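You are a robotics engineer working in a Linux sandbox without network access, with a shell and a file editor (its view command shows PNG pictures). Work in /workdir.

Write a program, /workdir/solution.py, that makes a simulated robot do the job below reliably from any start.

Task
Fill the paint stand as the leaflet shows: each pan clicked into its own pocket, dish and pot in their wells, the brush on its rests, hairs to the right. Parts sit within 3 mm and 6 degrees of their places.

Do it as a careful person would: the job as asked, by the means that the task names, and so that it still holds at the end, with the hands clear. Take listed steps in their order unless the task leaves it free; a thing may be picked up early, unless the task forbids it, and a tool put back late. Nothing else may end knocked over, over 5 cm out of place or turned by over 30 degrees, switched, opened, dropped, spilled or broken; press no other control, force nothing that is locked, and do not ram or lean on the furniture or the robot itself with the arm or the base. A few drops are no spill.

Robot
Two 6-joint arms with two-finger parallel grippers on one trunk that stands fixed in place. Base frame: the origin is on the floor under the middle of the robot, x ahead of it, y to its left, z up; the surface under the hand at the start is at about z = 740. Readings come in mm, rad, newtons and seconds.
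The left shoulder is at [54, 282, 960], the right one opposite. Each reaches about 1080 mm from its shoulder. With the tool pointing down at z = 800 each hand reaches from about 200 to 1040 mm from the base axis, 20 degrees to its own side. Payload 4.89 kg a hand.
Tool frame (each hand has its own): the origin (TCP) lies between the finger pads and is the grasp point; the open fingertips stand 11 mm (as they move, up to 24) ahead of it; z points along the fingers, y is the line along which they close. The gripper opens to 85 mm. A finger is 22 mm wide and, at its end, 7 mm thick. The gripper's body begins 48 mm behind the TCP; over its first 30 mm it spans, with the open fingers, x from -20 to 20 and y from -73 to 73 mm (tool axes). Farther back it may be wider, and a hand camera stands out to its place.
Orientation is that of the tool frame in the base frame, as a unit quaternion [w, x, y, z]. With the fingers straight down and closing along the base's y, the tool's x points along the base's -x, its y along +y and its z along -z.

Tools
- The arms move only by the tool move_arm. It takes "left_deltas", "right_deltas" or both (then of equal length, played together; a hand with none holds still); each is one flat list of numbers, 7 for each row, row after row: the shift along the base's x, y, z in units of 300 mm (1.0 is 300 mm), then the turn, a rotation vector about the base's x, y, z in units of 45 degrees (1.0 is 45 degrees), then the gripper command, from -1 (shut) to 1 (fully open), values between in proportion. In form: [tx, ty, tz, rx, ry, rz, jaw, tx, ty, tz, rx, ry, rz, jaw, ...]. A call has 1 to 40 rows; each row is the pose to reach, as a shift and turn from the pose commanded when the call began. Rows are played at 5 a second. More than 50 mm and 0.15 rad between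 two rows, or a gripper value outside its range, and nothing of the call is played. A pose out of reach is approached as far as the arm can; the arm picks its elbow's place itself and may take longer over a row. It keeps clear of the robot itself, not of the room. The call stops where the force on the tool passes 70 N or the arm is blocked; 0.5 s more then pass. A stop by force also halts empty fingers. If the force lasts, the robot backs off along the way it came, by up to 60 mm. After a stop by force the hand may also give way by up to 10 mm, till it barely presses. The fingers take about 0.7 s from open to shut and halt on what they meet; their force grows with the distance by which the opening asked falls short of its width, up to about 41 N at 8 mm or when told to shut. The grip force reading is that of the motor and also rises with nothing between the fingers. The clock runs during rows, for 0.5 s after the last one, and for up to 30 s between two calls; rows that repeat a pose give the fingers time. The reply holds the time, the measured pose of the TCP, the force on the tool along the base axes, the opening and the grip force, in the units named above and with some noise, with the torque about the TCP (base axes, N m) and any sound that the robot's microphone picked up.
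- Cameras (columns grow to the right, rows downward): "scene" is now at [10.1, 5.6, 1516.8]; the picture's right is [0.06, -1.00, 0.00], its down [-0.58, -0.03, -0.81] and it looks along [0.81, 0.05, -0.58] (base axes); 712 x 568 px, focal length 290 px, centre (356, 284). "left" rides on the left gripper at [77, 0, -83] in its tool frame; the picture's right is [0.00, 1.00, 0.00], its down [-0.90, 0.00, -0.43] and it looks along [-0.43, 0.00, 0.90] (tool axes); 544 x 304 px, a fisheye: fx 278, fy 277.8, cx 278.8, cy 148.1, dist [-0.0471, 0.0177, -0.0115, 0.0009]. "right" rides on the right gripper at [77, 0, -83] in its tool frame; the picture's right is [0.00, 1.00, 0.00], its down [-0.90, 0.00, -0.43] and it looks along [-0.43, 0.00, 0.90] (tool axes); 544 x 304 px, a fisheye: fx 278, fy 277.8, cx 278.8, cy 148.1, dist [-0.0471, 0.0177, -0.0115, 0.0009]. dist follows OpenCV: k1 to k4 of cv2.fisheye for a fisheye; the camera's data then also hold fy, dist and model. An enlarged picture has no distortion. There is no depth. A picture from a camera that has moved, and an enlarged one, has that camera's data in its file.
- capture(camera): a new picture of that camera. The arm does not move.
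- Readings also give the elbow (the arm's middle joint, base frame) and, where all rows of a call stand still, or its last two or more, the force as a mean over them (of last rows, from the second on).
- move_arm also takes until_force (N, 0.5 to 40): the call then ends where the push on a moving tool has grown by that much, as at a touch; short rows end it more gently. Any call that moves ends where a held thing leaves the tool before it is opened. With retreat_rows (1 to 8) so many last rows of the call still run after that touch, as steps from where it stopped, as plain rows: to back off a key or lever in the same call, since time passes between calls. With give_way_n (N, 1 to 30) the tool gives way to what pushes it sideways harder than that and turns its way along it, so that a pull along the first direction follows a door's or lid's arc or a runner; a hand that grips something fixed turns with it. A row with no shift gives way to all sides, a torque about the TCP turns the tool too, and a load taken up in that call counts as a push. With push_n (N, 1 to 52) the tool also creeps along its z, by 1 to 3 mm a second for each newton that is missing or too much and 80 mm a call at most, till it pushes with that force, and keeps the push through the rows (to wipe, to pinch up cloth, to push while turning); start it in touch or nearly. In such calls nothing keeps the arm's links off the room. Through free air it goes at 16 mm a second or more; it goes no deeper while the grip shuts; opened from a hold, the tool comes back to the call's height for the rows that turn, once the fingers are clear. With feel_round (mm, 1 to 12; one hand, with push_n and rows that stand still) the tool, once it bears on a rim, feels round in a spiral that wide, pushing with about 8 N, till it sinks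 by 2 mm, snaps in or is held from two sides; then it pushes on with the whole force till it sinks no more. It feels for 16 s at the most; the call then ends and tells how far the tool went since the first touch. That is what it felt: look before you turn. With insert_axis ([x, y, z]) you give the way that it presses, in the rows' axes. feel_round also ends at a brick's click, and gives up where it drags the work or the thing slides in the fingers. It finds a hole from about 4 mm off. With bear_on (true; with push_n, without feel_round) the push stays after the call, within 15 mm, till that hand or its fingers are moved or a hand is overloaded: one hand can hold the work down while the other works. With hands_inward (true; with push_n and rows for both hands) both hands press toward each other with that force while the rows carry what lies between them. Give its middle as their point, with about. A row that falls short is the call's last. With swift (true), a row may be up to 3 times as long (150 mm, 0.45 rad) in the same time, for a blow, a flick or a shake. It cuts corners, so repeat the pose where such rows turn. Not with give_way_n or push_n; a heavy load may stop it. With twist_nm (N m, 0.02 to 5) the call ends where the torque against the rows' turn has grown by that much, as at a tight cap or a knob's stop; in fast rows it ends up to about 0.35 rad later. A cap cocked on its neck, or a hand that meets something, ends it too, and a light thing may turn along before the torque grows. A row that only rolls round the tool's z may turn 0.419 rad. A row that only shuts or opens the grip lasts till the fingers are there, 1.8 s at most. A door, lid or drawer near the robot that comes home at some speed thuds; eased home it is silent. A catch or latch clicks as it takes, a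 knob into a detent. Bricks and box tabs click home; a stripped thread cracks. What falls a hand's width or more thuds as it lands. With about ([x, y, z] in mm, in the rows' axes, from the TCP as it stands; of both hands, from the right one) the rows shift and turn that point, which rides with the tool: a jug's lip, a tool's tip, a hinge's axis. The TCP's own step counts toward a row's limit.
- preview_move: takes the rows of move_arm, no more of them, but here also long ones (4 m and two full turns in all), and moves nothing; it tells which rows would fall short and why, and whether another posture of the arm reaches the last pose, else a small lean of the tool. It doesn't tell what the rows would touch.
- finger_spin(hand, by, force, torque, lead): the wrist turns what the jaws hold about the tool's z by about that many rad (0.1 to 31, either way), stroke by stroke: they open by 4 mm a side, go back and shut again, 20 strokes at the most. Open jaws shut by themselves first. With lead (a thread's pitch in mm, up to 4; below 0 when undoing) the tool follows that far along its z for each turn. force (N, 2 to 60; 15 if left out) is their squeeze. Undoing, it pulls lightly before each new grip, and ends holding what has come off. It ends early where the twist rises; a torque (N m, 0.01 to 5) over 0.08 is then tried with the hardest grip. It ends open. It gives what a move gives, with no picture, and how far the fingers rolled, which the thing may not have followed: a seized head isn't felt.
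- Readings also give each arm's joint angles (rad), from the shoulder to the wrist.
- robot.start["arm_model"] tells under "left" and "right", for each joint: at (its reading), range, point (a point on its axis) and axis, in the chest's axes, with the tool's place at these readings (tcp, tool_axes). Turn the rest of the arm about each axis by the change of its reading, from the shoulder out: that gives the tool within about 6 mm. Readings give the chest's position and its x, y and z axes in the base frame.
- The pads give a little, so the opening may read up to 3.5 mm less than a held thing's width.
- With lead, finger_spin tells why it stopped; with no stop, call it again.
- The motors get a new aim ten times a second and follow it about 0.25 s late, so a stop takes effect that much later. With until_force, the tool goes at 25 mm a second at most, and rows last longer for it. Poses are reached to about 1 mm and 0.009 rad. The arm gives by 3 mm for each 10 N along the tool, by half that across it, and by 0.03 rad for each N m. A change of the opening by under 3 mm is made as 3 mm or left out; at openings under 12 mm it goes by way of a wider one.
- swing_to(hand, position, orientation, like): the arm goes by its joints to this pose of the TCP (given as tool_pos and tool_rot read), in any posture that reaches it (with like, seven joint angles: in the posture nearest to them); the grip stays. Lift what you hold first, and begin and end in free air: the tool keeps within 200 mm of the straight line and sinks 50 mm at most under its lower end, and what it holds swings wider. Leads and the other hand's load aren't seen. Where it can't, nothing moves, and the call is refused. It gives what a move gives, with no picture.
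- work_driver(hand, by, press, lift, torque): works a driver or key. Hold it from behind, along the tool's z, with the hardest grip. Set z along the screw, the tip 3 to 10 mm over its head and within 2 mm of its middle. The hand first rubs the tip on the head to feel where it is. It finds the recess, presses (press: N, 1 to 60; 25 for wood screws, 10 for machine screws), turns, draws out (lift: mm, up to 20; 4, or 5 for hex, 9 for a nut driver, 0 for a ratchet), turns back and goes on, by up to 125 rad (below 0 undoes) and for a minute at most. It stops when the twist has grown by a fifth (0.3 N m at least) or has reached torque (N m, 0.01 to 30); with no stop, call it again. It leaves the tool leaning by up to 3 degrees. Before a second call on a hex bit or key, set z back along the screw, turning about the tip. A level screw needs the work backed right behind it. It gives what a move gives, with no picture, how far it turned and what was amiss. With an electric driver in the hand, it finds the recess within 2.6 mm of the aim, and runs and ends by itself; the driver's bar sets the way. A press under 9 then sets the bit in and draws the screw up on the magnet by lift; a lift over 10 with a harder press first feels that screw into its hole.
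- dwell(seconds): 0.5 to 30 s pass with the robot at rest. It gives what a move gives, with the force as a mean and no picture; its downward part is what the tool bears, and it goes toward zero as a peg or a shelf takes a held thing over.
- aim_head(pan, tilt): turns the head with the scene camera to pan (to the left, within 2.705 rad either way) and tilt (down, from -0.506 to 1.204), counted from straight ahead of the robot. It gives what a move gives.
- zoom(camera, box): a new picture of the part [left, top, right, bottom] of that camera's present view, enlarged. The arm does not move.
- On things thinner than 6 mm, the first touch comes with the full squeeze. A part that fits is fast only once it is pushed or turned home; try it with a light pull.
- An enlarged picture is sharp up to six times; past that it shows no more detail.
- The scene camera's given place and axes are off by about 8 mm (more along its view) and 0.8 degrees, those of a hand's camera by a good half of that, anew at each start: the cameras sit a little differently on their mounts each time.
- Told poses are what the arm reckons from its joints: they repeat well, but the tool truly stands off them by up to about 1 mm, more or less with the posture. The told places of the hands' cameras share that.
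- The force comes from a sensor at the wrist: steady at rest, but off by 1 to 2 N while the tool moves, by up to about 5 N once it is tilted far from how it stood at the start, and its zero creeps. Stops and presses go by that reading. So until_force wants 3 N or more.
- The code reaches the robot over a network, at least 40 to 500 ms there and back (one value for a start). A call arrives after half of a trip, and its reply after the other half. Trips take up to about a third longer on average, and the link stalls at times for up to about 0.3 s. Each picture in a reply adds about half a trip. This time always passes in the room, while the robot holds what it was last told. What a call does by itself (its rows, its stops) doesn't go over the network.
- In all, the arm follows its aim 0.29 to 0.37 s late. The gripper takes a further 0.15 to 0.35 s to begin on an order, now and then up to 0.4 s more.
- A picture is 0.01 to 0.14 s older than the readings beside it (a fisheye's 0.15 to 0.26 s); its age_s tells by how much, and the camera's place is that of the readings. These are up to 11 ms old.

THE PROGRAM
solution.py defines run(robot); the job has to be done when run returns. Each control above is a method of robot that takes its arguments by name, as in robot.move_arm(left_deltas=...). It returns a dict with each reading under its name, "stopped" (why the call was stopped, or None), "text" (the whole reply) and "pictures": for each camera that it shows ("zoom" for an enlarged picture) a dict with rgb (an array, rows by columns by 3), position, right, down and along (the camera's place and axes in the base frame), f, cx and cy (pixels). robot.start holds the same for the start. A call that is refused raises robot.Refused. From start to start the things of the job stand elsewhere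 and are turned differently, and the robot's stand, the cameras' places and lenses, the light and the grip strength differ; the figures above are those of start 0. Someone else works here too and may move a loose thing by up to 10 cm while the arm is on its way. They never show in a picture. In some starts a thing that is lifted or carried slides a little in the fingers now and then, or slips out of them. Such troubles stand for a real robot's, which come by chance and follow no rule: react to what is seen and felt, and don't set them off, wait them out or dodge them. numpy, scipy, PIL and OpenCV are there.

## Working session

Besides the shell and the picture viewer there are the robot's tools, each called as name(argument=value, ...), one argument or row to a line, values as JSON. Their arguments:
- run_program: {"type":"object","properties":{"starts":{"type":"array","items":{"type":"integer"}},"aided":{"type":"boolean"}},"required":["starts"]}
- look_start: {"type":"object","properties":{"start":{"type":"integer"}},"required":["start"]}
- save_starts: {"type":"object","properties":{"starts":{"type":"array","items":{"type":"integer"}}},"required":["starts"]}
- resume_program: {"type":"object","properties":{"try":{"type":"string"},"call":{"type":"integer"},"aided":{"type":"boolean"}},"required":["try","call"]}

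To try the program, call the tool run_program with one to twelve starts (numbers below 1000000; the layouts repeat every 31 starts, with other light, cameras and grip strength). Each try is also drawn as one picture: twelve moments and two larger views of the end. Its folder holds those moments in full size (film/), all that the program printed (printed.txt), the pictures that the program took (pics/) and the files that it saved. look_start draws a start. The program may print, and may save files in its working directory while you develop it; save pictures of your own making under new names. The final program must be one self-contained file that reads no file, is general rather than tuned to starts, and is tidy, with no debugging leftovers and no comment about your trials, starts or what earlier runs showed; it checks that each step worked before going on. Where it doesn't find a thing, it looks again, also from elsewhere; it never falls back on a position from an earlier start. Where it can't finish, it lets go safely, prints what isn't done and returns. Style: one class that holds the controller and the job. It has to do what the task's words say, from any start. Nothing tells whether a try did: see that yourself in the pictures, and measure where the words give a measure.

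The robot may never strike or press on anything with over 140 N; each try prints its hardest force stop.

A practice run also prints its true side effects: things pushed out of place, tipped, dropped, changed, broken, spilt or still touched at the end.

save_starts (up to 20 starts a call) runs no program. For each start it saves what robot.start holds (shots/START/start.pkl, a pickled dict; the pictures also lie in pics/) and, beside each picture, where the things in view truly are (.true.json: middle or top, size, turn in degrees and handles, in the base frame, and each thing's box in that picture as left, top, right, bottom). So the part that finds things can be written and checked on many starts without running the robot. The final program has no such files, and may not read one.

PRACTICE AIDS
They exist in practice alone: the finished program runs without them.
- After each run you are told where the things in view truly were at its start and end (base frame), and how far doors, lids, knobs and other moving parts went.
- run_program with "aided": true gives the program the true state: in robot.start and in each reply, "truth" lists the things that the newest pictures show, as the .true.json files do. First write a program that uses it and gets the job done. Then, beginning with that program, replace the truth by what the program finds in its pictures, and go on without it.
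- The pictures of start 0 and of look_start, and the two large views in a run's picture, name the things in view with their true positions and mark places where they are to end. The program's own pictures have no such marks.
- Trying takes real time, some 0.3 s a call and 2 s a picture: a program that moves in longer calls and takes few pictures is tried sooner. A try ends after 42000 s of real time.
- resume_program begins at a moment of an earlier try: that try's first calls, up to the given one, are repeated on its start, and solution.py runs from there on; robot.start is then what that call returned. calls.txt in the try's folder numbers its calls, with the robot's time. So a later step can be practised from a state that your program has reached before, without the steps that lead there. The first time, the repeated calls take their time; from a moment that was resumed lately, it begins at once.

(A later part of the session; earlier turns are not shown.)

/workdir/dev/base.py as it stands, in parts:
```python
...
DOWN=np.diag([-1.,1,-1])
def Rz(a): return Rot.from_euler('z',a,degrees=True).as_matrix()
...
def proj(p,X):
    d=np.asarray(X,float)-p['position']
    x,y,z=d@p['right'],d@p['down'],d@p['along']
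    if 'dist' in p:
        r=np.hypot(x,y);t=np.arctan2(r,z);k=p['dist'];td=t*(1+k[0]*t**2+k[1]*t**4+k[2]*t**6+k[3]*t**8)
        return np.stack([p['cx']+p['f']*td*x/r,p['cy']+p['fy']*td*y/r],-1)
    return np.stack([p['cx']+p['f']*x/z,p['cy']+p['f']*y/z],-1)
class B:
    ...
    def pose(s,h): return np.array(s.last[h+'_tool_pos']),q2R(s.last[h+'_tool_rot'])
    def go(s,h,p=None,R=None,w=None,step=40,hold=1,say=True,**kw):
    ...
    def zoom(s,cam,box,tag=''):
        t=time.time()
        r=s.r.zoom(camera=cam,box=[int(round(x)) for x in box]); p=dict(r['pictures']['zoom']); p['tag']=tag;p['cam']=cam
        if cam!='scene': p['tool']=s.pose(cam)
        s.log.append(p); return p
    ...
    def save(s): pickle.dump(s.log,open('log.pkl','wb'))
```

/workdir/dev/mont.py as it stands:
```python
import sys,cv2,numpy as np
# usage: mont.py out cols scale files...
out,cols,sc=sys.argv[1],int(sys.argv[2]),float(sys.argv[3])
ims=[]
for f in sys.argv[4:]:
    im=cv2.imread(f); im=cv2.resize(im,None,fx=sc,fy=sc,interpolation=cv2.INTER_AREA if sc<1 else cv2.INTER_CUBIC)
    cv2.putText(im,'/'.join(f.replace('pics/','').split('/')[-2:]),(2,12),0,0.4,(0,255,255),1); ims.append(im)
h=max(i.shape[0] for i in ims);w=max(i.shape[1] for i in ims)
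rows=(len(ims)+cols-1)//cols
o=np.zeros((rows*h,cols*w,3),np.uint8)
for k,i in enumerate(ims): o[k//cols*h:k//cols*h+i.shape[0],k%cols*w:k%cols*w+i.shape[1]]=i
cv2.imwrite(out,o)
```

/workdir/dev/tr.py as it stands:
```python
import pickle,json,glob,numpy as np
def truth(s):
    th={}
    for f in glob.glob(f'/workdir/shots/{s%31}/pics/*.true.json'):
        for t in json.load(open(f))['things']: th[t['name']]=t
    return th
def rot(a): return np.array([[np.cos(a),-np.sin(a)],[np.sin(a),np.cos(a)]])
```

run_program(
  starts=[12],
  aided=true,
)

```text
start 12: the program ran to its end; ended at 107 s after 72 calls; force stops 0; side effects: none; picture: runs/005_start12/film.png
truly, at the start (base frame, mm): wooden paint stand middle [818.0, 12.0, 754.0], turned -85.0 degrees; enamel mixing dish middle [873.0, -248.0, 753.0], turned -85.0 degrees; enamel water pot middle [880.0, -348.0, 770.0], turned -89.0 degrees; red mop brush middle [764.0, -301.0, 759.0], turned -89.0 degrees; yellow paint pan middle [852.0, 247.0, 750.0], turned -84.0 degrees; orange paint pan middle [783.0, 370.0, 750.0], turned 170.0 degrees; red paint pan middle [901.0, 284.0, 750.0], turned -88.0 degrees; pink paint pan middle [748.0, 272.0, 750.0], turned 49.0 degrees; green paint pan middle [837.0, 344.0, 750.0], turned -84.0 degrees; blue paint pan middle [900.0, 226.0, 750.0], turned -86.0 degrees; purple paint pan middle [812.0, 300.0, 750.0], turned 29.0 degrees; brown paint pan middle [915.0, 338.0, 750.0], turned -16.0 degrees; water pot tray middle [839.0, -298.0, 750.0], turned -89.0 degrees; paint pan tray middle [835.0, 286.0, 746.0], turned -91.0 degrees; yellow t-shirt middle [829.0, 612.0, 778.0], its own corners (two of the hem, then the upper outer ends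) [[772.0, 616.0, 745.0], [810.0, 610.0, 745.0], [854.0, 516.0, 745.0], [782.0, 691.0, 745.0]], the middle of its top edge [924.0, 605.0, 745.0], 20% lying open; plywood shirt bin middle [830.0, 605.0, 765.0], turned -90.0 degrees
truly, at the end (base frame, mm): wooden paint stand middle [594.0, 4.0, 754.0], turned -81.0 degrees; enamel mixing dish middle [873.0, -248.0, 753.0], turned -85.0 degrees; enamel water pot middle [880.0, -348.0, 770.0], turned -89.0 degrees; red mop brush middle [764.0, -301.0, 759.0], turned -89.0 degrees; yellow paint pan middle [852.0, 247.0, 750.0], turned -84.0 degrees; orange paint pan middle [783.0, 370.0, 750.0], turned 170.0 degrees; red paint pan middle [901.0, 284.0, 750.0], turned -88.0 degrees; pink paint pan middle [748.0, 272.0, 750.0], turned 49.0 degrees; green paint pan middle [837.0, 344.0, 750.0], turned -84.0 degrees; blue paint pan middle [900.0, 226.0, 750.0], turned -86.0 degrees; purple paint pan middle [812.0, 300.0, 750.0], turned 29.0 degrees; brown paint pan middle [915.0, 338.0, 750.0], turned -16.0 degrees; water pot tray middle [839.0, -298.0, 750.0], turned -89.0 degrees; paint pan tray middle [835.0, 286.0, 746.0], turned -91.0 degrees
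 by as much as was asked; the commanded pose now lies on the row's line, as far along as the tool got"}
t: 57.9
left_tool_pos: [688.9, 0.7, 762.6]

[689.0, 0.8, 762.6] [-0.48, 0.15, 0.31]
left t 68.1 aim [6.885e+02 7.000e-01 7.450e+02] at [688.7, 0.5, 756.7] F [-0.8, 0.1, 0.6] w 68.0 0.2 stopped in row 15 (left hand): the force on the tool changed by as much as was asked; the commanded pose now lies on the row's line, as far along as the tool got {'stopped in row 15 (left hand)': "the force on the tool changed by as much as was asked; the commanded pose now lies on the row's line, as far along as the tool got"}
t: 68.1
left_tool_pos: [688.7, 0.5, 756.7]

[688.7, 0.5, 756.8] [-0.76, 0.05, 0.14]
left t 77.7 aim [816.3 -83.5 762. ] at [816.3, -83.9, 780.8] F [0.0, 1.0, -0.2] w 0.0 23.8 stopped in row 10 (left hand): the force on the tool changed by as much as was asked; the commanded pose now lies on the row's line, as far along as the tool got {'stopped in row 10 (left hand)': "the force on the tool changed by as much as was asked; the commanded pose now lies on the row's line, as far along as the tool got"}
t: 77.7
left_tool_pos: [816.3, -83.9, 780.8]

[816.3, -83.8, 780.8] [0.14, 0.81, -0.13]
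left t 86.9 aim [840.6 -17.1 757. ] at [840.2, -17.1, 775.4] F [-0.2, -0.4, 0.4] w 30.0 0.3 stopped in row 11 (left hand): the force on the tool changed by as much as was asked; the commanded pose now lies on the row's line, as far along as the tool got {'stopped in row 11 (left hand)': "the force on the tool changed by as much as was asked; the commanded pose now lies on the row's line, as far along as the tool got"}
t: 86.9
left_tool_pos: [840.2, -17.1, 775.4]

[840.2, -17.1, 775.5] [-0.17, -0.31, -0.2]
left t 89.6 aim [840.2 -17.1 776.5] at [840.5, -17.3, 776.6] F [0.1, 0.1, -0.2] w 30.0 0.1 None {}
left t 92.6 aim None at [840.7, -17.2, 775.7] F [0.0, -0.1, -1.6] w 45.5 0.0 None {'left_mean force': [0.12, -0.01, -1.33]}
left t 98.4 aim [590.7 -17.2 775.7] at [591.0, -17.1, 778.2] F [3.0, -0.2, 4.4] w 46.0 0.8 None {}
[{'name': 'wooden paint stand', 'centre': [587.0, 10.0, 754.0], 'size': [250.0, 144.0, 29.0], 'yaw': -82.0, 'tilt': 0, 'foot_top_z': [740.0, 769.0]}]
left t 101.4 aim None at [590.9, -16.7, 778.2] F [0.9, 3.0, 5.5] w 46.5 1.6 None {}
left t 104.5 aim None at [591.0, -17.8, 780.5] F [0.0, 0.7, 8.8] w 30.5 0.4 None {'left_mean force': [0.01, 1.25, 8.54]}
left t 106.2 aim [591.  -17.8 880.5] at [590.2, -17.5, 876.5] F [0.3, -0.1, 0.5] w 30.5 0.1 None {}
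```

```bash
cd /workdir; cat runs/005_start12/printed.txt | cut -c1-260
```

```text
right t 2.0 aim [ 550 -400 1000] at [549.6, -400.3, 1000.1] F [0.4, -0.1, -0.1] w 85.2 0.1 None {}
left t 5.6 aim [780   0 930] at [779.5, 0.2, 930.4] F [0.0, 0.3, -0.2] w 85.2 0.2 None {}
left t 7.4 aim [787.1  21.5 900. ] at [787.7, 21.3, 900.1] F [-0.7, -0.5, 0.0] w 85.2 0.0 None {'left_mean force': [-0.38, -0.06, -0.62]}
left t 13.4 aim [807.8  -3.1 930. ] at [807.7, -2.7, 929.6] F [0.2, 0.3, -0.4] w 85.2 0.0 None {'left_mean force': [-0.03, 0.42, -0.36]}
left t 19.1 aim [816.8  19.8 900. ] at [817.1, 19.8, 901.3] F [-0.3, 1.0, 0.0] w 85.2 0.0 None {'left hand out of reach, approached as far as the arm can': 'row 11 (row 11: joint 6 at its end (1 is at the shoulder); short by 1.0 mm and 0.07 rad)'}
left t 24.8 aim [812.1  -3.5 960. ] at [811.8, -3.2, 959.6] F [-0.2, -0.6, -0.6] w 85.2 0.1 None {'left_mean force': [-0.44, -0.38, -0.34]}
left t 31.4 aim [787.5  25.9 870. ] at [787.5, 25.4, 870.4] F [0.0, 0.4, 0.2] w 85.2 0.1 None {'left_mean force': [-0.11, 0.13, -0.02]}
left t 37.6 aim [812.1  46.5 930. ] at [811.9, 46.9, 930.0] F [-0.5, 0.0, 0.2] w 85.2 0.2 None {'left_mean force': [-0.42, 0.05, 0.06]}
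left t 48.5 aim [6.885e+02 7.000e-01 7.450e+02] at [688.8, 0.1, 763.8] F [-0.4, 0.4, 0.6] w 0.0 34.1 stopped in row 9 (left hand): the force on the tool changed by as much as was asked; the commanded pose now lies on the row's line, as far along as the tool go
t: 48.5
left_tool_pos: [688.8, 0.1, 763.8]

[688.8, 0.1, 763.8] [0.0, 0.24, -0.11]
left t 57.9 aim [6.885e+02 7.000e-01 7.450e+02] at [688.9, 0.7, 762.6] F [-0.3, 0.1, 0.8] w 40.0 0.6 stopped in row 11 (left hand): the force on the tool changed by as much as was asked; the commanded pose now lies on the row's line, as far along as the tool g
t: 57.9
left_tool_pos: [688.9, 0.7, 762.6]

[689.0, 0.8, 762.6] [-0.48, 0.15, 0.31]
left t 68.1 aim [6.885e+02 7.000e-01 7.450e+02] at [688.7, 0.5, 756.7] F [-0.8, 0.1, 0.6] w 68.0 0.2 stopped in row 15 (left hand): the force on the tool changed by as much as was asked; the commanded pose now lies on the row's line, as far along as the tool g
t: 68.1
left_tool_pos: [688.7, 0.5, 756.7]

[688.7, 0.5, 756.8] [-0.76, 0.05, 0.14]
left t 77.7 aim [816.3 -83.5 762. ] at [816.3, -83.9, 780.8] F [0.0, 1.0, -0.2] w 0.0 23.8 stopped in row 10 (left hand): the force on the tool changed by as much as was asked; the commanded pose now lies on the row's line, as far along as the tool got {'stopp
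t: 77.7
left_tool_pos: [816.3, -83.9, 780.8]

[816.3, -83.8, 780.8] [0.14, 0.81, -0.13]
left t 86.9 aim [840.6 -17.1 757. ] at [840.2, -17.1, 775.4] F [-0.2, -0.4, 0.4] w 30.0 0.3 stopped in row 11 (left hand): the force on the tool changed by as much as was asked; the commanded pose now lies on the row's line, as far along as the tool got {'stop
t: 86.9
left_tool_pos: [840.2, -17.1, 775.4]

[840.2, -17.1, 775.5] [-0.17, -0.31, -0.2]
left t 89.6 aim [840.2 -17.1 776.5] at [840.5, -17.3, 776.6] F [0.1, 0.1, -0.2] w 30.0 0.1 None {}
left t 92.6 aim None at [840.7, -17.2, 775.7] F [0.0, -0.1, -1.6] w 45.5 0.0 None {'left_mean force': [0.12, -0.01, -1.33]}
left t 98.4 aim [590.7 -17.2 775.7] at [591.0, -17.1, 778.2] F [3.0, -0.2, 4.4] w 46.0 0.8 None {}
[{'name': 'wooden paint stand', 'centre': [587.0, 10.0, 754.0], 'size': [250.0, 144.0, 29.0], 'yaw': -82.0, 'tilt': 0, 'foot_top_z': [740.0, 769.0]}]
left t 101.4 aim None at [590.9, -16.7, 778.2] F [0.9, 3.0, 5.5] w 46.5 1.6 None {}
left t 104.5 aim None at [591.0, -17.8, 780.5] F [0.0, 0.7, 8.8] w 30.5 0.4 None {'left_mean force': [0.01, 1.25, 8.54]}
left t 106.2 aim [591.  -17.8 880.5] at [590.2, -17.5, 876.5] F [0.3, -0.1, 0.5] w 30.5 0.1 None {}
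```

```bash
cd /workdir; P=runs/005_start12/pics; python3 dev/mont.py dev/a.png 4 0.7 $(ls $P/*.png | tail -n 4) $(ls $P/*zoom.png | head -8)
```

```text
(no output)
```

View /workdir/dev/a.png

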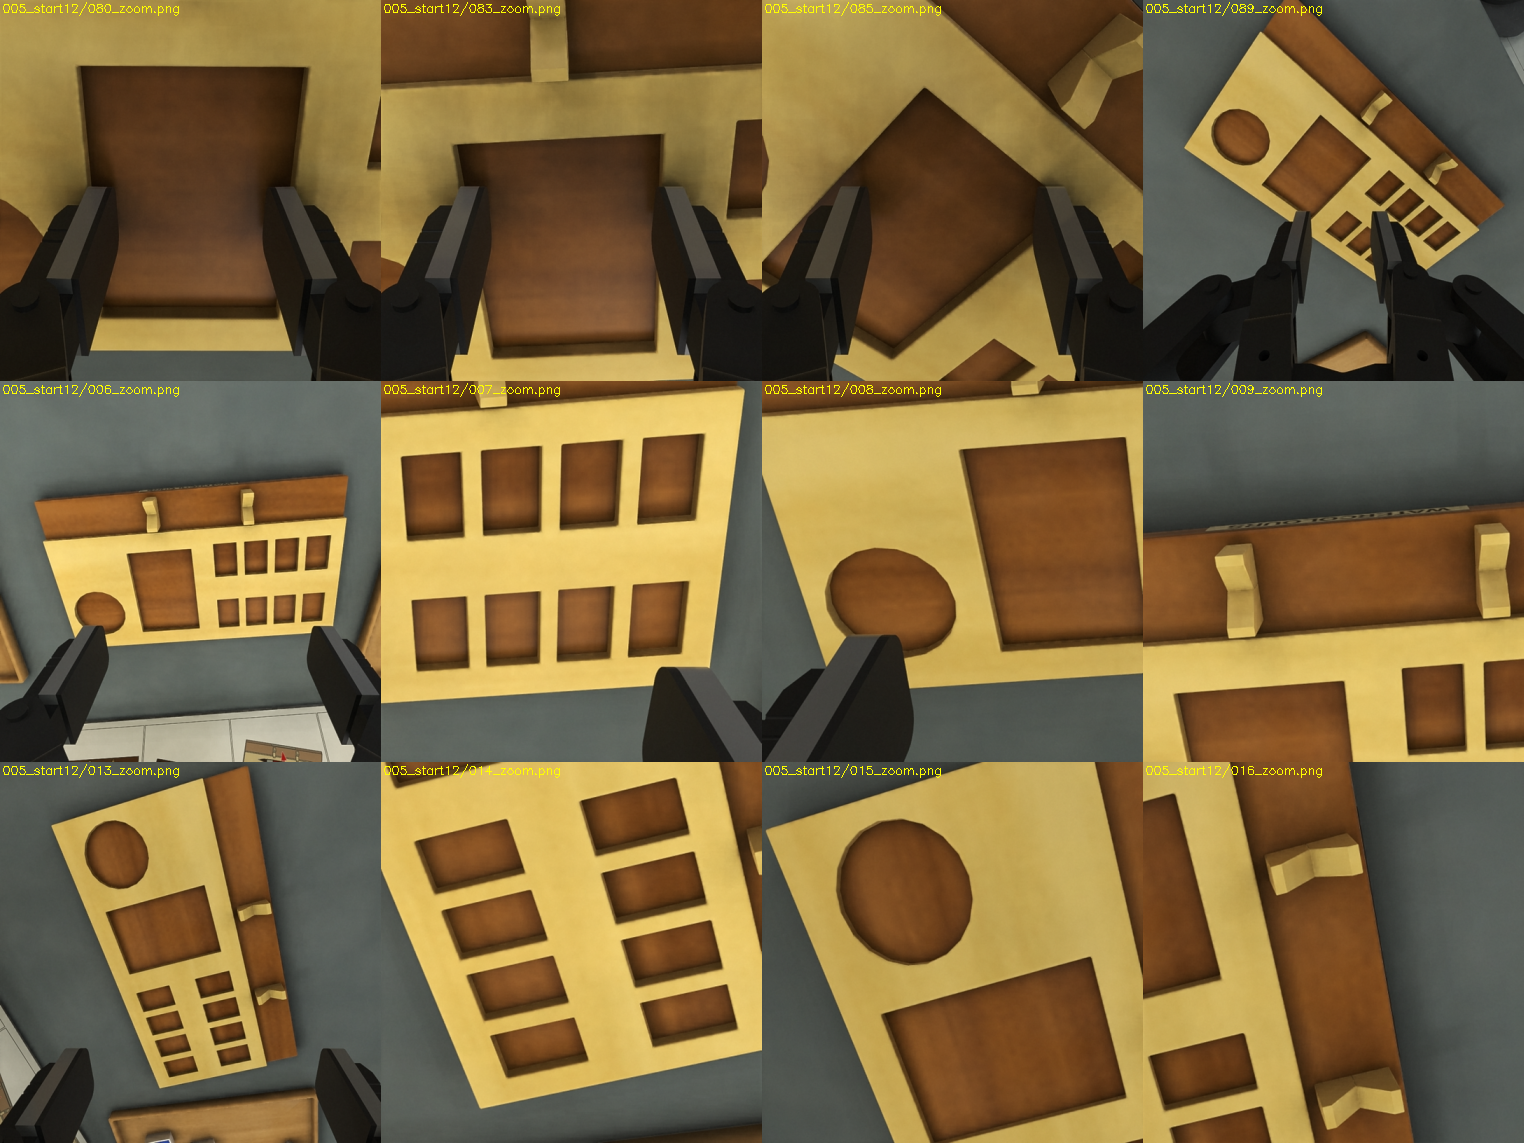

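```bash
cd /workdir
cat > dev/geo.py <<'E'
import pickle,cv2,numpy as np,sys
from base import *
from scipy.optimize import least_squares
from scipy.ndimage import map_coordinates,gaussian_filter1d
log=[p for p in pickle.load(open('../runs/005_start12/log.pkl','rb')) if 'dist' not in p and p['tag']!='key']
names='x0 x1 y0 y1 px pitch pyb pyf pw pl dx dy dw dl ox oy orad'.split()
g0=np.array([-125,125,-38,72,-104,26,45,-5,20,31,31,20,56,82,95,38,24.])
def rect(cx,cy,w,l,sgn,nx,ny):
    P=[];N=[]
    for t in np.linspace(-.4,.4,nx):
        for s in(-1,1): P.append([cx+t*w,cy+s*l/2]);N.append([0,s*sgn])
    for t in np.linspace(-.4,.4,ny):
        for s in(-1,1): P.append([cx+s*w/2,cy+t*l]);N.append([s*sgn,0])
    return P,N
def model(g):
    x0,x1,y0,y1,px,pitch,pyb,pyf,pw,pl,dx,dy,dw,dl,ox,oy,orad=g
    parts=[rect((x0+x1)/2,(y0+y1)/2,x1-x0,y1-y0,-1,30,16),rect(dx,dy,dw,dl,1,8,10)]+[rect(px+k*pitch,y,pw,pl,1,3,4) for k in range(4) for y in(pyb,pyf)]
    a=np.linspace(0,2*np.pi,37)[:-1];u=np.c_[np.cos(a),np.sin(a)];parts.append(([ox,oy]+orad*u,u))
    P=np.vstack([p[0] for p in parts]);N=np.vstack([p[1] for p in parts])
    return np.c_[P,np.zeros(len(P))],np.c_[N,np.zeros(len(P))]   # N points into the plate
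def cam(p,c):
    R=np.c_[p['right'],p['down'],p['along']]; R=Rot.from_matrix(R).as_matrix()
    return p['position']+R@c[:3],R@Rot.from_rotvec(c[3:]/1000).as_matrix()
def pr(p,c,X):
    o,R=cam(p,c);d=(X-o)@R;return d[:,:2]/d[:,2:]*p['f']+[p['cx']-.5,p['cy']-.5]
S=Rz(-85);C=np.array([818,12,757.])
def ortho(p,c,z=0,k=3):
    xs,ys=np.meshgrid(np.arange(-140,140,1/k),np.arange(85,-85,-1/k));X=np.c_[xs.ravel(),ys.ravel(),np.full(xs.size,z)]@S.T+C
    u=pr(p,c,X).astype(np.float32).reshape(*xs.shape,2);return cv2.remap(p['rgb'],u[...,0],u[...,1],cv2.INTER_LINEAR)
def meas(p,c,g,rng,clean):
    P,N=model(g);X=P@S.T+C;Nw=N@S.T;t=np.linspace(-rng,rng,81)
    f=p['rgb'][...,1].astype(float)+p['rgb'][...,0]-p['rgb'][...,2]*.5
    u=pr(p,c,(X[:,None]+Nw[:,None]*t[None,:,None]).reshape(-1,3))
    v=map_coordinates(f,[u[:,1],u[:,0]],order=1,cval=np.nan).reshape(len(P),-1)
    d=gaussian_filter1d(v,2,order=1,axis=1);ok=np.isfinite(d).all(1);d=np.nan_to_num(d);i=d.argmax(1).clip(1,79);r=np.arange(len(P))
    a,b_,e=d[r,i-1],d[r,i],d[r,i+1];off=t[i]+(t[1]-t[0])*np.clip(.5*(a-e)/np.minimum(a-2*b_+e,-1e-9),-1,1)
    ok&=(np.nan_to_num(v).min(1)>75)&(v[:,-1]-v[:,0]>50)
    if clean: ok&=((cam(p,c)[0]-X)*Nw).sum(1)>0
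    return ok,pr(p,c,X+Nw*off[:,None])
def res(p,c,g,m,PN=None):
    ok,u=m;P,N=PN or model(g);o,R=cam(p,c);d=np.c_[(u[ok]-[p['cx']-.5,p['cy']-.5])/p['f'],np.ones(ok.sum())]@R.T
    s=((757-o[2])/d[:,2]);X=(o+d*s[:,None]-C)@S
    return ((X-P[ok])*N[ok]).sum(1),s/p['f']
if __name__=='__main__':
    c=np.zeros(6);g=g0.copy()
    for rng in(8,5,4):
        M=[meas(p,c,g,rng,0) for p in log]
        r=least_squares(lambda x:np.concatenate([res(p,x[:6],x[6:],m)[0] for p,m in zip(log,M)]+[(x[6:]-g0)[[0,1,3]]*100]),np.r_[c,g],loss='cauchy',f_scale=1);c,g=r.x[:6],r.x[6:]
        print(c.round(2),np.median(abs(r.fun)))
    tags=sorted({p['tag'] for p in log});cs=np.tile(c,(len(tags),1));ix=[tags.index(p['tag']) for p in log]
    for rng in(2.5,1.5):
        M=[meas(p,cs[i],g,rng,1) for p,i in zip(log,ix)]
        def F(x):
            PN=model(x[:17]);o=[]
            for p,m,i in zip(log,M,ix):
                e,s=res(p,x[18:].reshape(-1,6)[i],None,m,PN);o.append(e-x[17]*s)
            return np.concatenate(o+[(x[:17]-g0)[[0,1,3]]*100])
        r=least_squares(F,np.r_[g,0,cs.ravel()],loss='cauchy',f_scale=.2);g=r.x[:17];cs=r.x[18:].reshape(-1,6)
        print(np.median(abs(r.fun)),'bias px',r.x[17])
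    print(dict(zip(names,g.round(2).tolist())));print(tags);print(cs.round(2))
    pickle.dump((tags,cs),open('cs.pkl','wb'))
E
cd dev; time python3 geo.py
```

```text
[-1.34  0.88 -4.23  5.71  2.61 -6.4 ] 0.09299176647916352
[-1.31  0.85 -4.23  5.6   2.51 -6.32] 0.08732159073277652
[-1.3   0.84 -4.24  5.57  2.49 -6.34] 0.09060144345147947
0.0018842279996914995 bias px -15.754127704584484
0.0 bias px 0.0
{'x0': -125.0, 'x1': 125.0, 'y0': 72.0, 'y1': 72.0, 'px': 125.0, 'pitch': 0.0, 'pyb': 72.0, 'pyf': 72.0, 'pw': 0.0, 'pl': 0.0, 'dx': 125.0, 'dy': 72.0, 'dw': 0.0, 'dl': -0.0, 'ox': 125.0, 'oy': 72.0, 'orad': 0.0}
['-10', '-90', '0', '160', '80', '90']
[[ -109.42   105.83   267.16   826.58  -815.1   1274.86]
 [   88.15    96.16   329.66  1150.78   252.84  -100.47]
 [ -126.74    73.18   285.35 -4061.27   268.97   129.05]
 [   80.52  -142.33   184.91  -713.44 -1229.87  1211.28]
 [ -108.86  -117.01   227.08    70.74   936.3    937.33]
 [  -86.68  -145.54   247.4   -336.11    -7.96 -1371.16]]
real	0m25.088s
user	0m35.384s
sys	0m0.311s
```

```bash
cd /workdir/dev; sed -i 's/o.append(e-x\[17\]\*s)/o.append((e\/s-x[17])*.3)/; s/return np.concatenate(o+\[(x\[:17\]-g0)\[\[0,1,3\]\]\*100\])/return np.concatenate(o+[(x[:17]-g0)[[0,1,3]]*100,(x[18:].reshape(-1,6)-c).ravel()*.1])/' geo.py; time python3 geo.py; cat > t.py <<'E'
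from geo import *
tags,cs=pickle.load(open('cs.pkl','rb'))
# rest profile: rectify onto vertical planes x=const for side views
out=[]
for p in log:
    if p['tag'] in('80','-90','0','160') and p is [q for q in log if q['tag']==p['tag']][-1]:
        c=cs[tags.index(p['tag'])];im=cv2.resize(p['rgb'],None,fx=3,fy=3,interpolation=cv2.INTER_CUBIC)
        prof=[(-64,-5),(-64,12),(-61,12),(-53,4),(-45,12),(-42,12),(-42,-5)]
        for xc in(-45,30):
            for dx in(-4,4):
                u=pr(p,c,np.array([[xc+dx,y,z] for y,z in prof])@S.T+C)*3+1
                cv2.polylines(im,[np.round(u).astype(np.int32)],True,(0,0,255),1)
            u=(pr(p,c,np.array([[xc,-53,4]])@S.T+C)[0]*3).astype(int)
            out.append(cv2.getRectSubPix(im,(360,360),(float(u[0]),float(u[1]))))
cv2.imwrite('a.png',np.vstack([np.hstack(out[0::2]),np.hstack(out[1::2])])[...,::-1])
E
python3 t.py
```

```text
[-1.34  0.88 -4.23  5.71  2.61 -6.4 ] 0.09299176647916352
[-1.31  0.85 -4.23  5.6   2.51 -6.32] 0.08732159073277652
[-1.3   0.84 -4.24  5.57  2.49 -6.34] 0.09060144345147947
0.041641229927849556 bias px -0.12534633877739157
0.047553567964950416 bias px -0.09295578941433956
{'x0': -125.0, 'x1': 125.0, 'y0': -39.93, 'y1': 72.0, 'px': -104.17, 'pitch': 26.05, 'pyb': 43.02, 'pyf': -10.99, 'pw': 19.77, 'pl': 30.67, 'dx': 29.95, 'dy': 17.02, 'dw': 55.31, 'dl': 81.31, 'ox': 94.01, 'oy': 34.05, 'orad': 23.47}
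['-10', '-90', '0', '160', '80', '90']
[[-0.95  0.19 -5.97  5.56  3.19 -6.53]
 [-2.37  0.64 -5.88  6.44  3.82 -5.96]
 [-1.12  0.26 -6.    5.76  3.65 -6.05]
 [-1.58  2.29 -4.91  7.16  2.86 -6.5 ]
 [-0.34  1.5  -5.33  5.67  1.92 -6.99]
 [-0.31  2.09 -5.23  6.88  1.85 -6.69]]
real	0m15.503s
user	0m21.481s
sys	0m0.330s
```

View /workdir/dev/a.png

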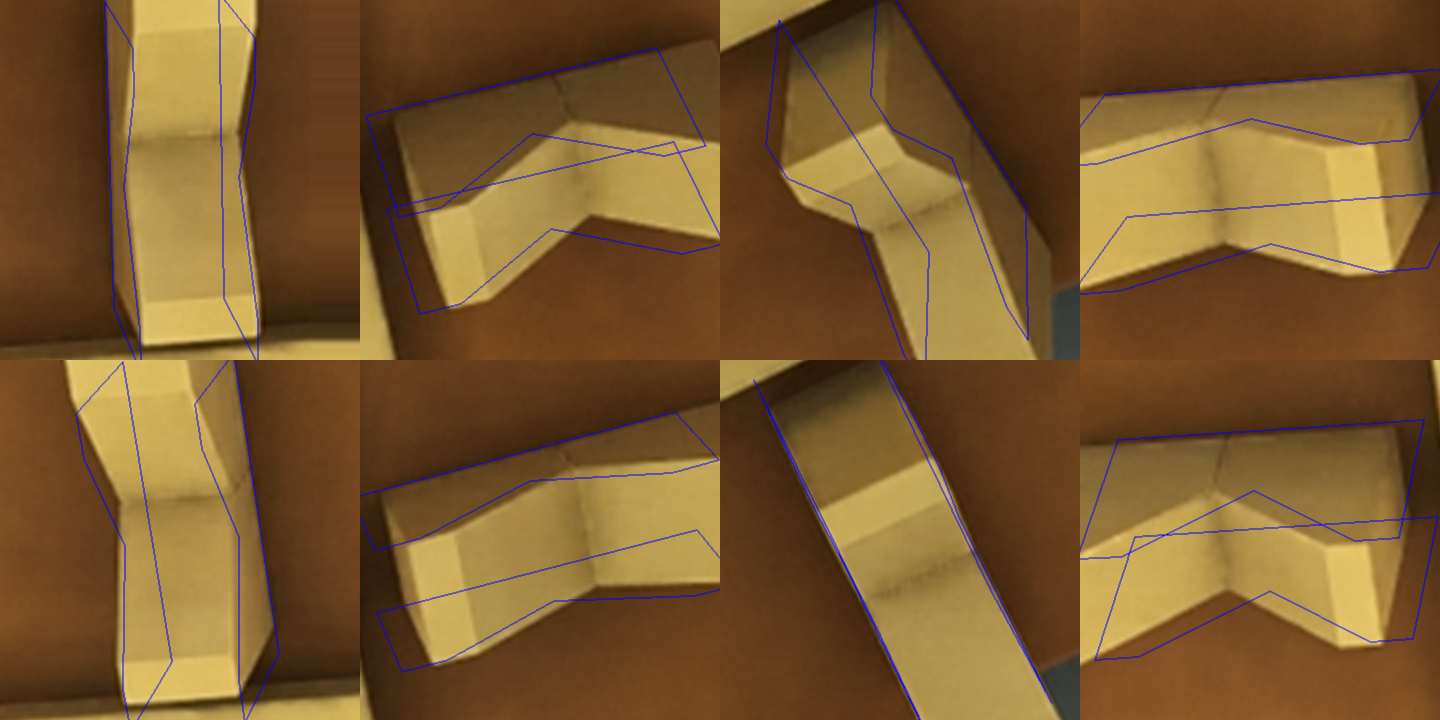

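```bash
cd /workdir
cat dev/base.py > solution.py; cat >> solution.py <<'E'
def run(robot):
    b=B(robot)
    T={t['name']:t for t in robot.start['truth']}
    st=T['wooden paint stand']
    c=np.array(st['centre']);c[2]=0;S=Rz(st['yaw'])
    W=lambda x,y,z:c+S@[x,y,z]
    b.go('right',[550,-400,1000],say=False)
    def rel(d,n=1,hold=1,tag='',**kw):
        rows=[]
        for k in list(range(1,n+1))+[n]*hold: rows+=[*(np.array(d)*k/n/300),0,0,0,b.jaw['left']]
        r=robot.move_arm(left_deltas=[float(x) for x in rows],**kw);b.last=r
        print(tag,d,r['t'],r['left_tool_pos'],r['left_tool_rot'],r['left_contact_force'],r['left_grip_width'],r['left_grip_force'],{k:str(v)[:260 if 'feel_round' in kw else 40] for k,v in r.items() if k not in robot.start and 'allow' not in k and 'mean' not in k})
    def scene():
        p=robot.start['pictures']['scene']; u=proj(p,b.pose('left')[0]-[0,0,20]); b.zoom('scene',[u[0]-30,u[1]-24,u[0]+30,u[1]+24])
    for n,(name,px,py) in enumerate((('yellow',-104,43),('pink',-26,43))):
        t=T[name+' paint pan'];a=(t['yaw']+70)%180-70;R=Rz(a)@DOWN;X=np.array(t['centre'])
        b.go('left',[X[0],X[1],850],R,w=40,say=False);b.zoom('left',[180,60,380,240])
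        b.go('left',[X[0],X[1],795],R,say=False);b.zoom('left',[200,90,360,230])
        b.go('left',[X[0],X[1],750.5+23.4],R,step=8,say=False);b.go('left',w=0,hold=5,say=False)
        b.zoom('left',[210,110,350,230])
        rel([0,0,35],4,tag='lift');b.zoom('left',[210,110,350,230]);scene()
        b.go('left',W(px,py,810),S@DOWN,step=25,say=False)
        b.go('left',W(px,py,790),S@DOWN,step=25,say=False);b.zoom('left',[170,70,390,250]);scene()
        if n==0:
            for d in [[0,0,0]]*2+[[.2,0,0]]*5+[[-.2,0,0]]*5+[[0,.3,0]]*3+[[0,-.3,0]]*3: rel(d)
        rel([0,0,-10],10,0,until_force=4,tag='touch');b.zoom('left',[210,110,350,230])
        rel([0,0,0],1,2,push_n=30,feel_round=3,tag='feel');b.zoom('left',[210,110,350,230]);scene()
        print([t for t in b.last['truth'] if name+' p' in t['name'] or 'stand' in t['name']])
        b.jaw['left']=37/42.5-1;rel([0,0,0],1,4,tag='open');rel([0,0,30],2);b.zoom('left',[170,70,390,250])
        b.jaw['left']=12/42.5-1;rel([0,0,-15],1,4);rel([0,0,-30],20,0,until_force=35,tag='press');rel([0,0,40],2)
    b.save()
E
```

```text
(no output)
```

run_program(
  starts=[10],
  aided=true,
)

```text
start 10: the program ran to its end; ended at 116 s after 69 calls; force stops 0; side effects: none; picture: runs/006_start10/film.png
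truly, at the start (base frame, mm): wooden paint stand middle [808.0, 36.0, 754.0], turned 20.0 degrees; enamel mixing dish middle [863.0, -209.0, 753.0], turned -75.0 degrees; enamel water pot middle [888.0, -306.0, 770.0], turned -79.0 degrees; red mop brush middle [766.0, -281.0, 759.0], turned -79.0 degrees; yellow paint pan middle [836.0, 250.0, 750.0], turned -99.0 degrees; orange paint pan middle [779.0, 360.0, 750.0], turned 166.0 degrees; red paint pan middle [938.0, 292.0, 750.0], turned 0.0 degrees; pink paint pan middle [790.0, 278.0, 750.0], turned -77.0 degrees; green paint pan middle [826.0, 365.0, 750.0], turned 57.0 degrees; blue paint pan middle [902.0, 226.0, 750.0], turned -19.0 degrees; purple paint pan middle [780.0, 318.0, 750.0], turned -105.0 degrees; brown paint pan middle [897.0, 317.0, 750.0], turned 171.0 degrees; paint pan tray middle [845.0, 307.0, 746.0], turned -99.0 degrees; yellow t-shirt middle [829.0, 612.0, 778.0], its own corners (two of the hem, then the upper outer ends) [[772.0, 616.0, 745.0], [810.0, 610.0, 745.0], [854.0, 516.0, 745.0], [782.0, 691.0, 745.0]], the middle of its top edge [924.0, 605.0, 745.0], 20% lying open; water pot tray middle [839.0, -265.0, 750.0], turned -79.0 degrees; plywood shirt bin middle [830.0, 605.0, 765.0], turned -90.0 degrees
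truly, at the end (base frame, mm): wooden paint stand middle [805.0, 34.0, 754.0], turned 20.0 degrees; enamel mixing dish middle [863.0, -209.0, 753.0], turned -75.0 degrees; enamel water pot middle [888.0, -306.0, 770.0], turned -79.0 degrees; red mop brush middle [766.0, -281.0, 759.0], turned -79.0 degrees; yellow paint pan middle [693.0, 38.0, 760.0], turned -160.0 degrees; orange paint pan middle [779.0, 360.0, 750.0], turned 166.0 degrees; red paint pan middle [938.0, 292.0, 750.0], turned 0.0 degrees; pink paint pan middle [766.0, 65.0, 759.0], turned -160.0 degrees; green paint pan middle [826.0, 365.0, 750.0], turned 57.0 degrees; blue paint pan middle [902.0, 226.0, 750.0], turned -19.0 degrees; purple paint pan middle [780.0, 318.0, 750.0], turned -105.0 degrees; brown paint pan middle [897.0, 317.0, 750.0], turned 171.0 degrees; paint pan tray middle [845.0, 307.0, 746.0], turned -99.0 degrees; water pot tray middle [839.0, -265.0, 750.0], turned -79.0 degrees; watercolour set leaflet middle [1118.0, -33.0, 873.0], turned -89.0 degrees
d by as much'}
feel [0, 0, 0] 63.4 [692.7, 39.3, 783.6] [0.002, -0.168, 0.986, -0.001] [1.9, -3.7, 8.2] 30.0 45.5 {'the left tool went since the first touch': '[-3.1, -1.5, -0.1]'}
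[{'name': 'wooden paint stand', 'centre': [806.0, 34.0, 754.0], 'size': [250.0, 144.0, 29.0], 'yaw': 20.0, 'tilt': 0, 'foot_top_z': [740.0, 769.0]}, {'name': 'yellow paint pan', 'centre': [693.0, 39.0, 760.0], 'size': [19.0, 30.0, 13.0], 'yaw': -161.0, 'tilt': 1, 'foot_top_z': [753.0, 766.0]}]
open [0, 0, 0] 66.9 [692.7, 39.4, 783.7] [0.001, -0.168, 0.986, -0.001] [0.1, 0.6, -0.6] 36.7 0.1 {}
 [0, 0, 30] 68.3 [691.1, 41.5, 808.9] [-0.001, -0.173, 0.985, 0.004] [0.2, 0.5, -0.4] 36.7 0.0 {}
 [0, 0, -15] 70.6 [691.2, 41.4, 793.9] [0.0, -0.173, 0.985, 0.004] [0.5, 0.1, 0.9] 11.5 0.2 {}
press [0, 0, -30] 74.6 [692.2, 40.5, 790.3] [0.003, -0.175, 0.985, 0.001] [-0.6, 1.1, 3.6] 11.5 0.2 {'stopped in row 16 (left hand)': 'the force on the tool changed by as much'}
 [0, 0, 40] 76.1 [690.9, 41.2, 829.3] [0.0, -0.174, 0.985, 0.002] [0.2, 0.4, -0.7] 11.5 0.0 {}
lift [0, 0, 35] 88.3 [789.9, 278.0, 808.5] [0.001, 0.782, -0.623, -0.001] [0.1, -0.1, -0.4] 30.0 45.4 {}
touch [0, 0, -10] 96.6 [769.3, 67.5, 786.9] [0.001, -0.174, 0.985, 0.003] [0.2, 0.5, 1.8] 30.0 45.5 {'stopped in row 7 (left hand)': 'the force on the tool changed by as much'}
feel [0, 0, 0] 103.2 [765.5, 65.2, 781.8] [-0.001, -0.174, 0.985, 0.002] [-1.9, 0.7, 2.4] 30.0 46.2 {'the left tool went since the first touch': '[-3.7, -2.4, -5.0]', 'heard': 'snap', 'stopped in row 3 (left hand)': 'it sank and bears again, or is held from two sides; the commanded pose is now the measured one'}
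[{'name': 'wooden paint stand', 'centre': [805.0, 34.0, 754.0], 'size': [250.0, 144.0, 29.0], 'yaw': 20.0, 'tilt': 0, 'foot_top_z': [740.0, 769.0]}, {'name': 'pink paint pan', 'centre': [766.0, 65.0, 759.0], 'size': [19.0, 30.0, 13.0], 'yaw': -160.0, 'tilt': 0, 'foot_top_z': [752.0, 765.0]}]
open [0, 0, 0] 106.2 [765.9, 65.2, 781.8] [0.0, -0.174, 0.985, 0.002] [0.0, 0.3, 0.7] 36.7 0.0 {}
 [0, 0, 30] 107.7 [766.6, 64.8, 811.9] [0.0, -0.174, 0.985, 0.002] [0.6, 0.1, 0.0] 36.7 0.1 {}
 [0, 0, -15] 109.9 [766.1, 64.8, 796.9] [0.002, -0.174, 0.985, 0.002] [0.1, 0.7, 0.3] 11.5 0.2 {}
press [0, 0, -30] 114.5 [766.2, 64.6, 789.2] [0.001, -0.174, 0.985, 0.002] [-0.6, 1.0, 4.6] 11.5 0.0 {'stopped in row 19 (left hand)': 'the force on the tool changed by as much'}
 [0, 0, 40] 115.9 [766.1, 64.9, 828.1] [0.002, -0.174, 0.985, 0.002] [0.2, 0.7, -0.4] 11.5 0.0 {}
```

```bash
cd /workdir; cat runs/006_start10/printed.txt | cut -c1-420 | head -28;  P=runs/006_start10/pics; python3 dev/mont.py dev/a.png 4 0.6 $(ls $P/*zoom.png | head -11)
```

```text
lift [0, 0, 35] 14.0 [835.9, 249.6, 809.5] [-0.002, -0.649, 0.76, 0.002] [-0.6, 0.3, -0.9] 30.0 45.3 {}
 [0, 0, 0] 21.3 [695.6, 40.9, 789.7] [0.001, -0.174, 0.985, 0.0] [0.2, 0.7, 0.9] 30.0 45.6 {}
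 [0, 0, 0] 22.5 [695.6, 40.9, 789.7] [0.001, -0.174, 0.985, 0.0] [0.0, 0.8, 1.2] 30.0 45.9 {}
 [0.2, 0, 0] 23.8 [695.6, 40.9, 789.7] [0.001, -0.174, 0.985, 0.0] [0.0, 0.6, 0.7] 30.0 45.8 {}
 [0.2, 0, 0] 25.1 [695.6, 40.9, 789.7] [0.001, -0.174, 0.985, 0.0] [0.1, 0.8, 0.9] 30.0 45.4 {}
 [0.2, 0, 0] 26.4 [696.6, 40.7, 789.9] [0.001, -0.174, 0.985, 0.0] [0.1, 0.8, 1.0] 30.0 45.7 {}
 [0.2, 0, 0] 27.6 [696.6, 40.7, 789.9] [0.001, -0.174, 0.985, 0.0] [0.0, 1.1, 1.0] 30.0 45.6 {}
 [0.2, 0, 0] 28.9 [696.6, 40.7, 789.9] [0.001, -0.174, 0.985, 0.0] [-0.1, 0.8, 1.1] 30.0 45.5 {}
 [-0.2, 0, 0] 30.2 [696.6, 40.7, 789.9] [0.001, -0.174, 0.985, 0.0] [-0.2, 1.2, 0.9] 30.0 45.3 {}
 [-0.2, 0, 0] 31.5 [696.6, 40.7, 789.9] [0.001, -0.174, 0.985, 0.0] [0.0, 1.3, 1.2] 30.0 45.9 {}
 [-0.2, 0, 0] 32.7 [696.6, 40.7, 789.9] [0.001, -0.174, 0.985, 0.0] [-0.2, 1.1, 1.2] 30.0 46.0 {}
 [-0.2, 0, 0] 34.0 [695.3, 40.8, 789.7] [0.001, -0.174, 0.985, 0.0] [0.1, 1.1, 0.9] 30.0 45.7 {}
 [-0.2, 0, 0] 35.3 [695.3, 40.8, 789.7] [0.001, -0.174, 0.985, 0.0] [-0.1, 0.9, 1.2] 30.0 45.3 {}
 [0, 0.3, 0] 36.5 [695.3, 40.8, 789.7] [0.001, -0.174, 0.985, 0.0] [0.2, 1.3, 1.1] 30.0 45.9 {}
 [0, 0.3, 0] 37.8 [695.3, 40.8, 789.7] [0.001, -0.174, 0.985, 0.0] [0.3, 1.1, 1.0] 30.0 45.8 {}
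 [0, 0.3, 0] 39.1 [695.8, 41.8, 790.1] [0.001, -0.174, 0.985, 0.0] [0.0, 0.6, 0.6] 30.0 45.6 {}
 [0, -0.3, 0] 40.4 [695.8, 41.8, 790.1] [0.001, -0.174, 0.985, 0.0] [-0.3, 0.9, 0.7] 30.0 45.6 {}
 [0, -0.3, 0] 41.7 [695.5, 40.7, 789.9] [0.001, -0.174, 0.985, 0.0] [0.0, 0.8, 0.8] 30.0 46.0 {}
 [0, -0.3, 0] 42.9 [695.5, 40.8, 790.0] [0.001, -0.174, 0.985, 0.0] [0.0, 0.3, 0.6] 30.0 46.1 {}
touch [0, 0, -10] 45.6 [695.7, 40.7, 783.8] [0.001, -0.174, 0.985, 0.0] [-0.2, 0.5, 1.2] 30.0 45.4 {'stopped in row 10 (left hand)': 'the force on the tool changed by as much'}
feel [0, 0, 0] 63.4 [692.7, 39.3, 783.6] [0.002, -0.168, 0.986, -0.001] [1.9, -3.7, 8.2] 30.0 45.5 {'the left tool went since the first touch': '[-3.1, -1.5, -0.1]'}
[{'name': 'wooden paint stand', 'centre': [806.0, 34.0, 754.0], 'size': [250.0, 144.0, 29.0], 'yaw': 20.0, 'tilt': 0, 'foot_top_z': [740.0, 769.0]}, {'name': 'yellow paint pan', 'centre': [693.0, 39.0, 760.0], 'size': [19.0, 30.0, 13.0], 'yaw': -161.0, 'tilt': 1, 'foot_top_z': [753.0, 766.0]}]
open [0, 0, 0] 66.9 [692.7, 39.4, 783.7] [0.001, -0.168, 0.986, -0.001] [0.1, 0.6, -0.6] 36.7 0.1 {}
 [0, 0, 30] 68.3 [691.1, 41.5, 808.9] [-0.001, -0.173, 0.985, 0.004] [0.2, 0.5, -0.4] 36.7 0.0 {}
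 [0, 0, -15] 70.6 [691.2, 41.4, 793.9] [0.0, -0.173, 0.985, 0.004] [0.5, 0.1, 0.9] 11.5 0.2 {}
press [0, 0, -30] 74.6 [692.2, 40.5, 790.3] [0.003, -0.175, 0.985, 0.001] [-0.6, 1.1, 3.6] 11.5 0.2 {'stopped in row 16 (left hand)': 'the force on the tool changed by as much'}
 [0, 0, 40] 76.1 [690.9, 41.2, 829.3] [0.0, -0.174, 0.985, 0.002] [0.2, 0.4, -0.7] 11.5 0.0 {}
lift [0, 0, 35] 88.3 [789.9, 278.0, 808.5] [0.001, 0.782, -0.623, -0.001] [0.1, -0.1, -0.4] 30.0 45.4 {}
```

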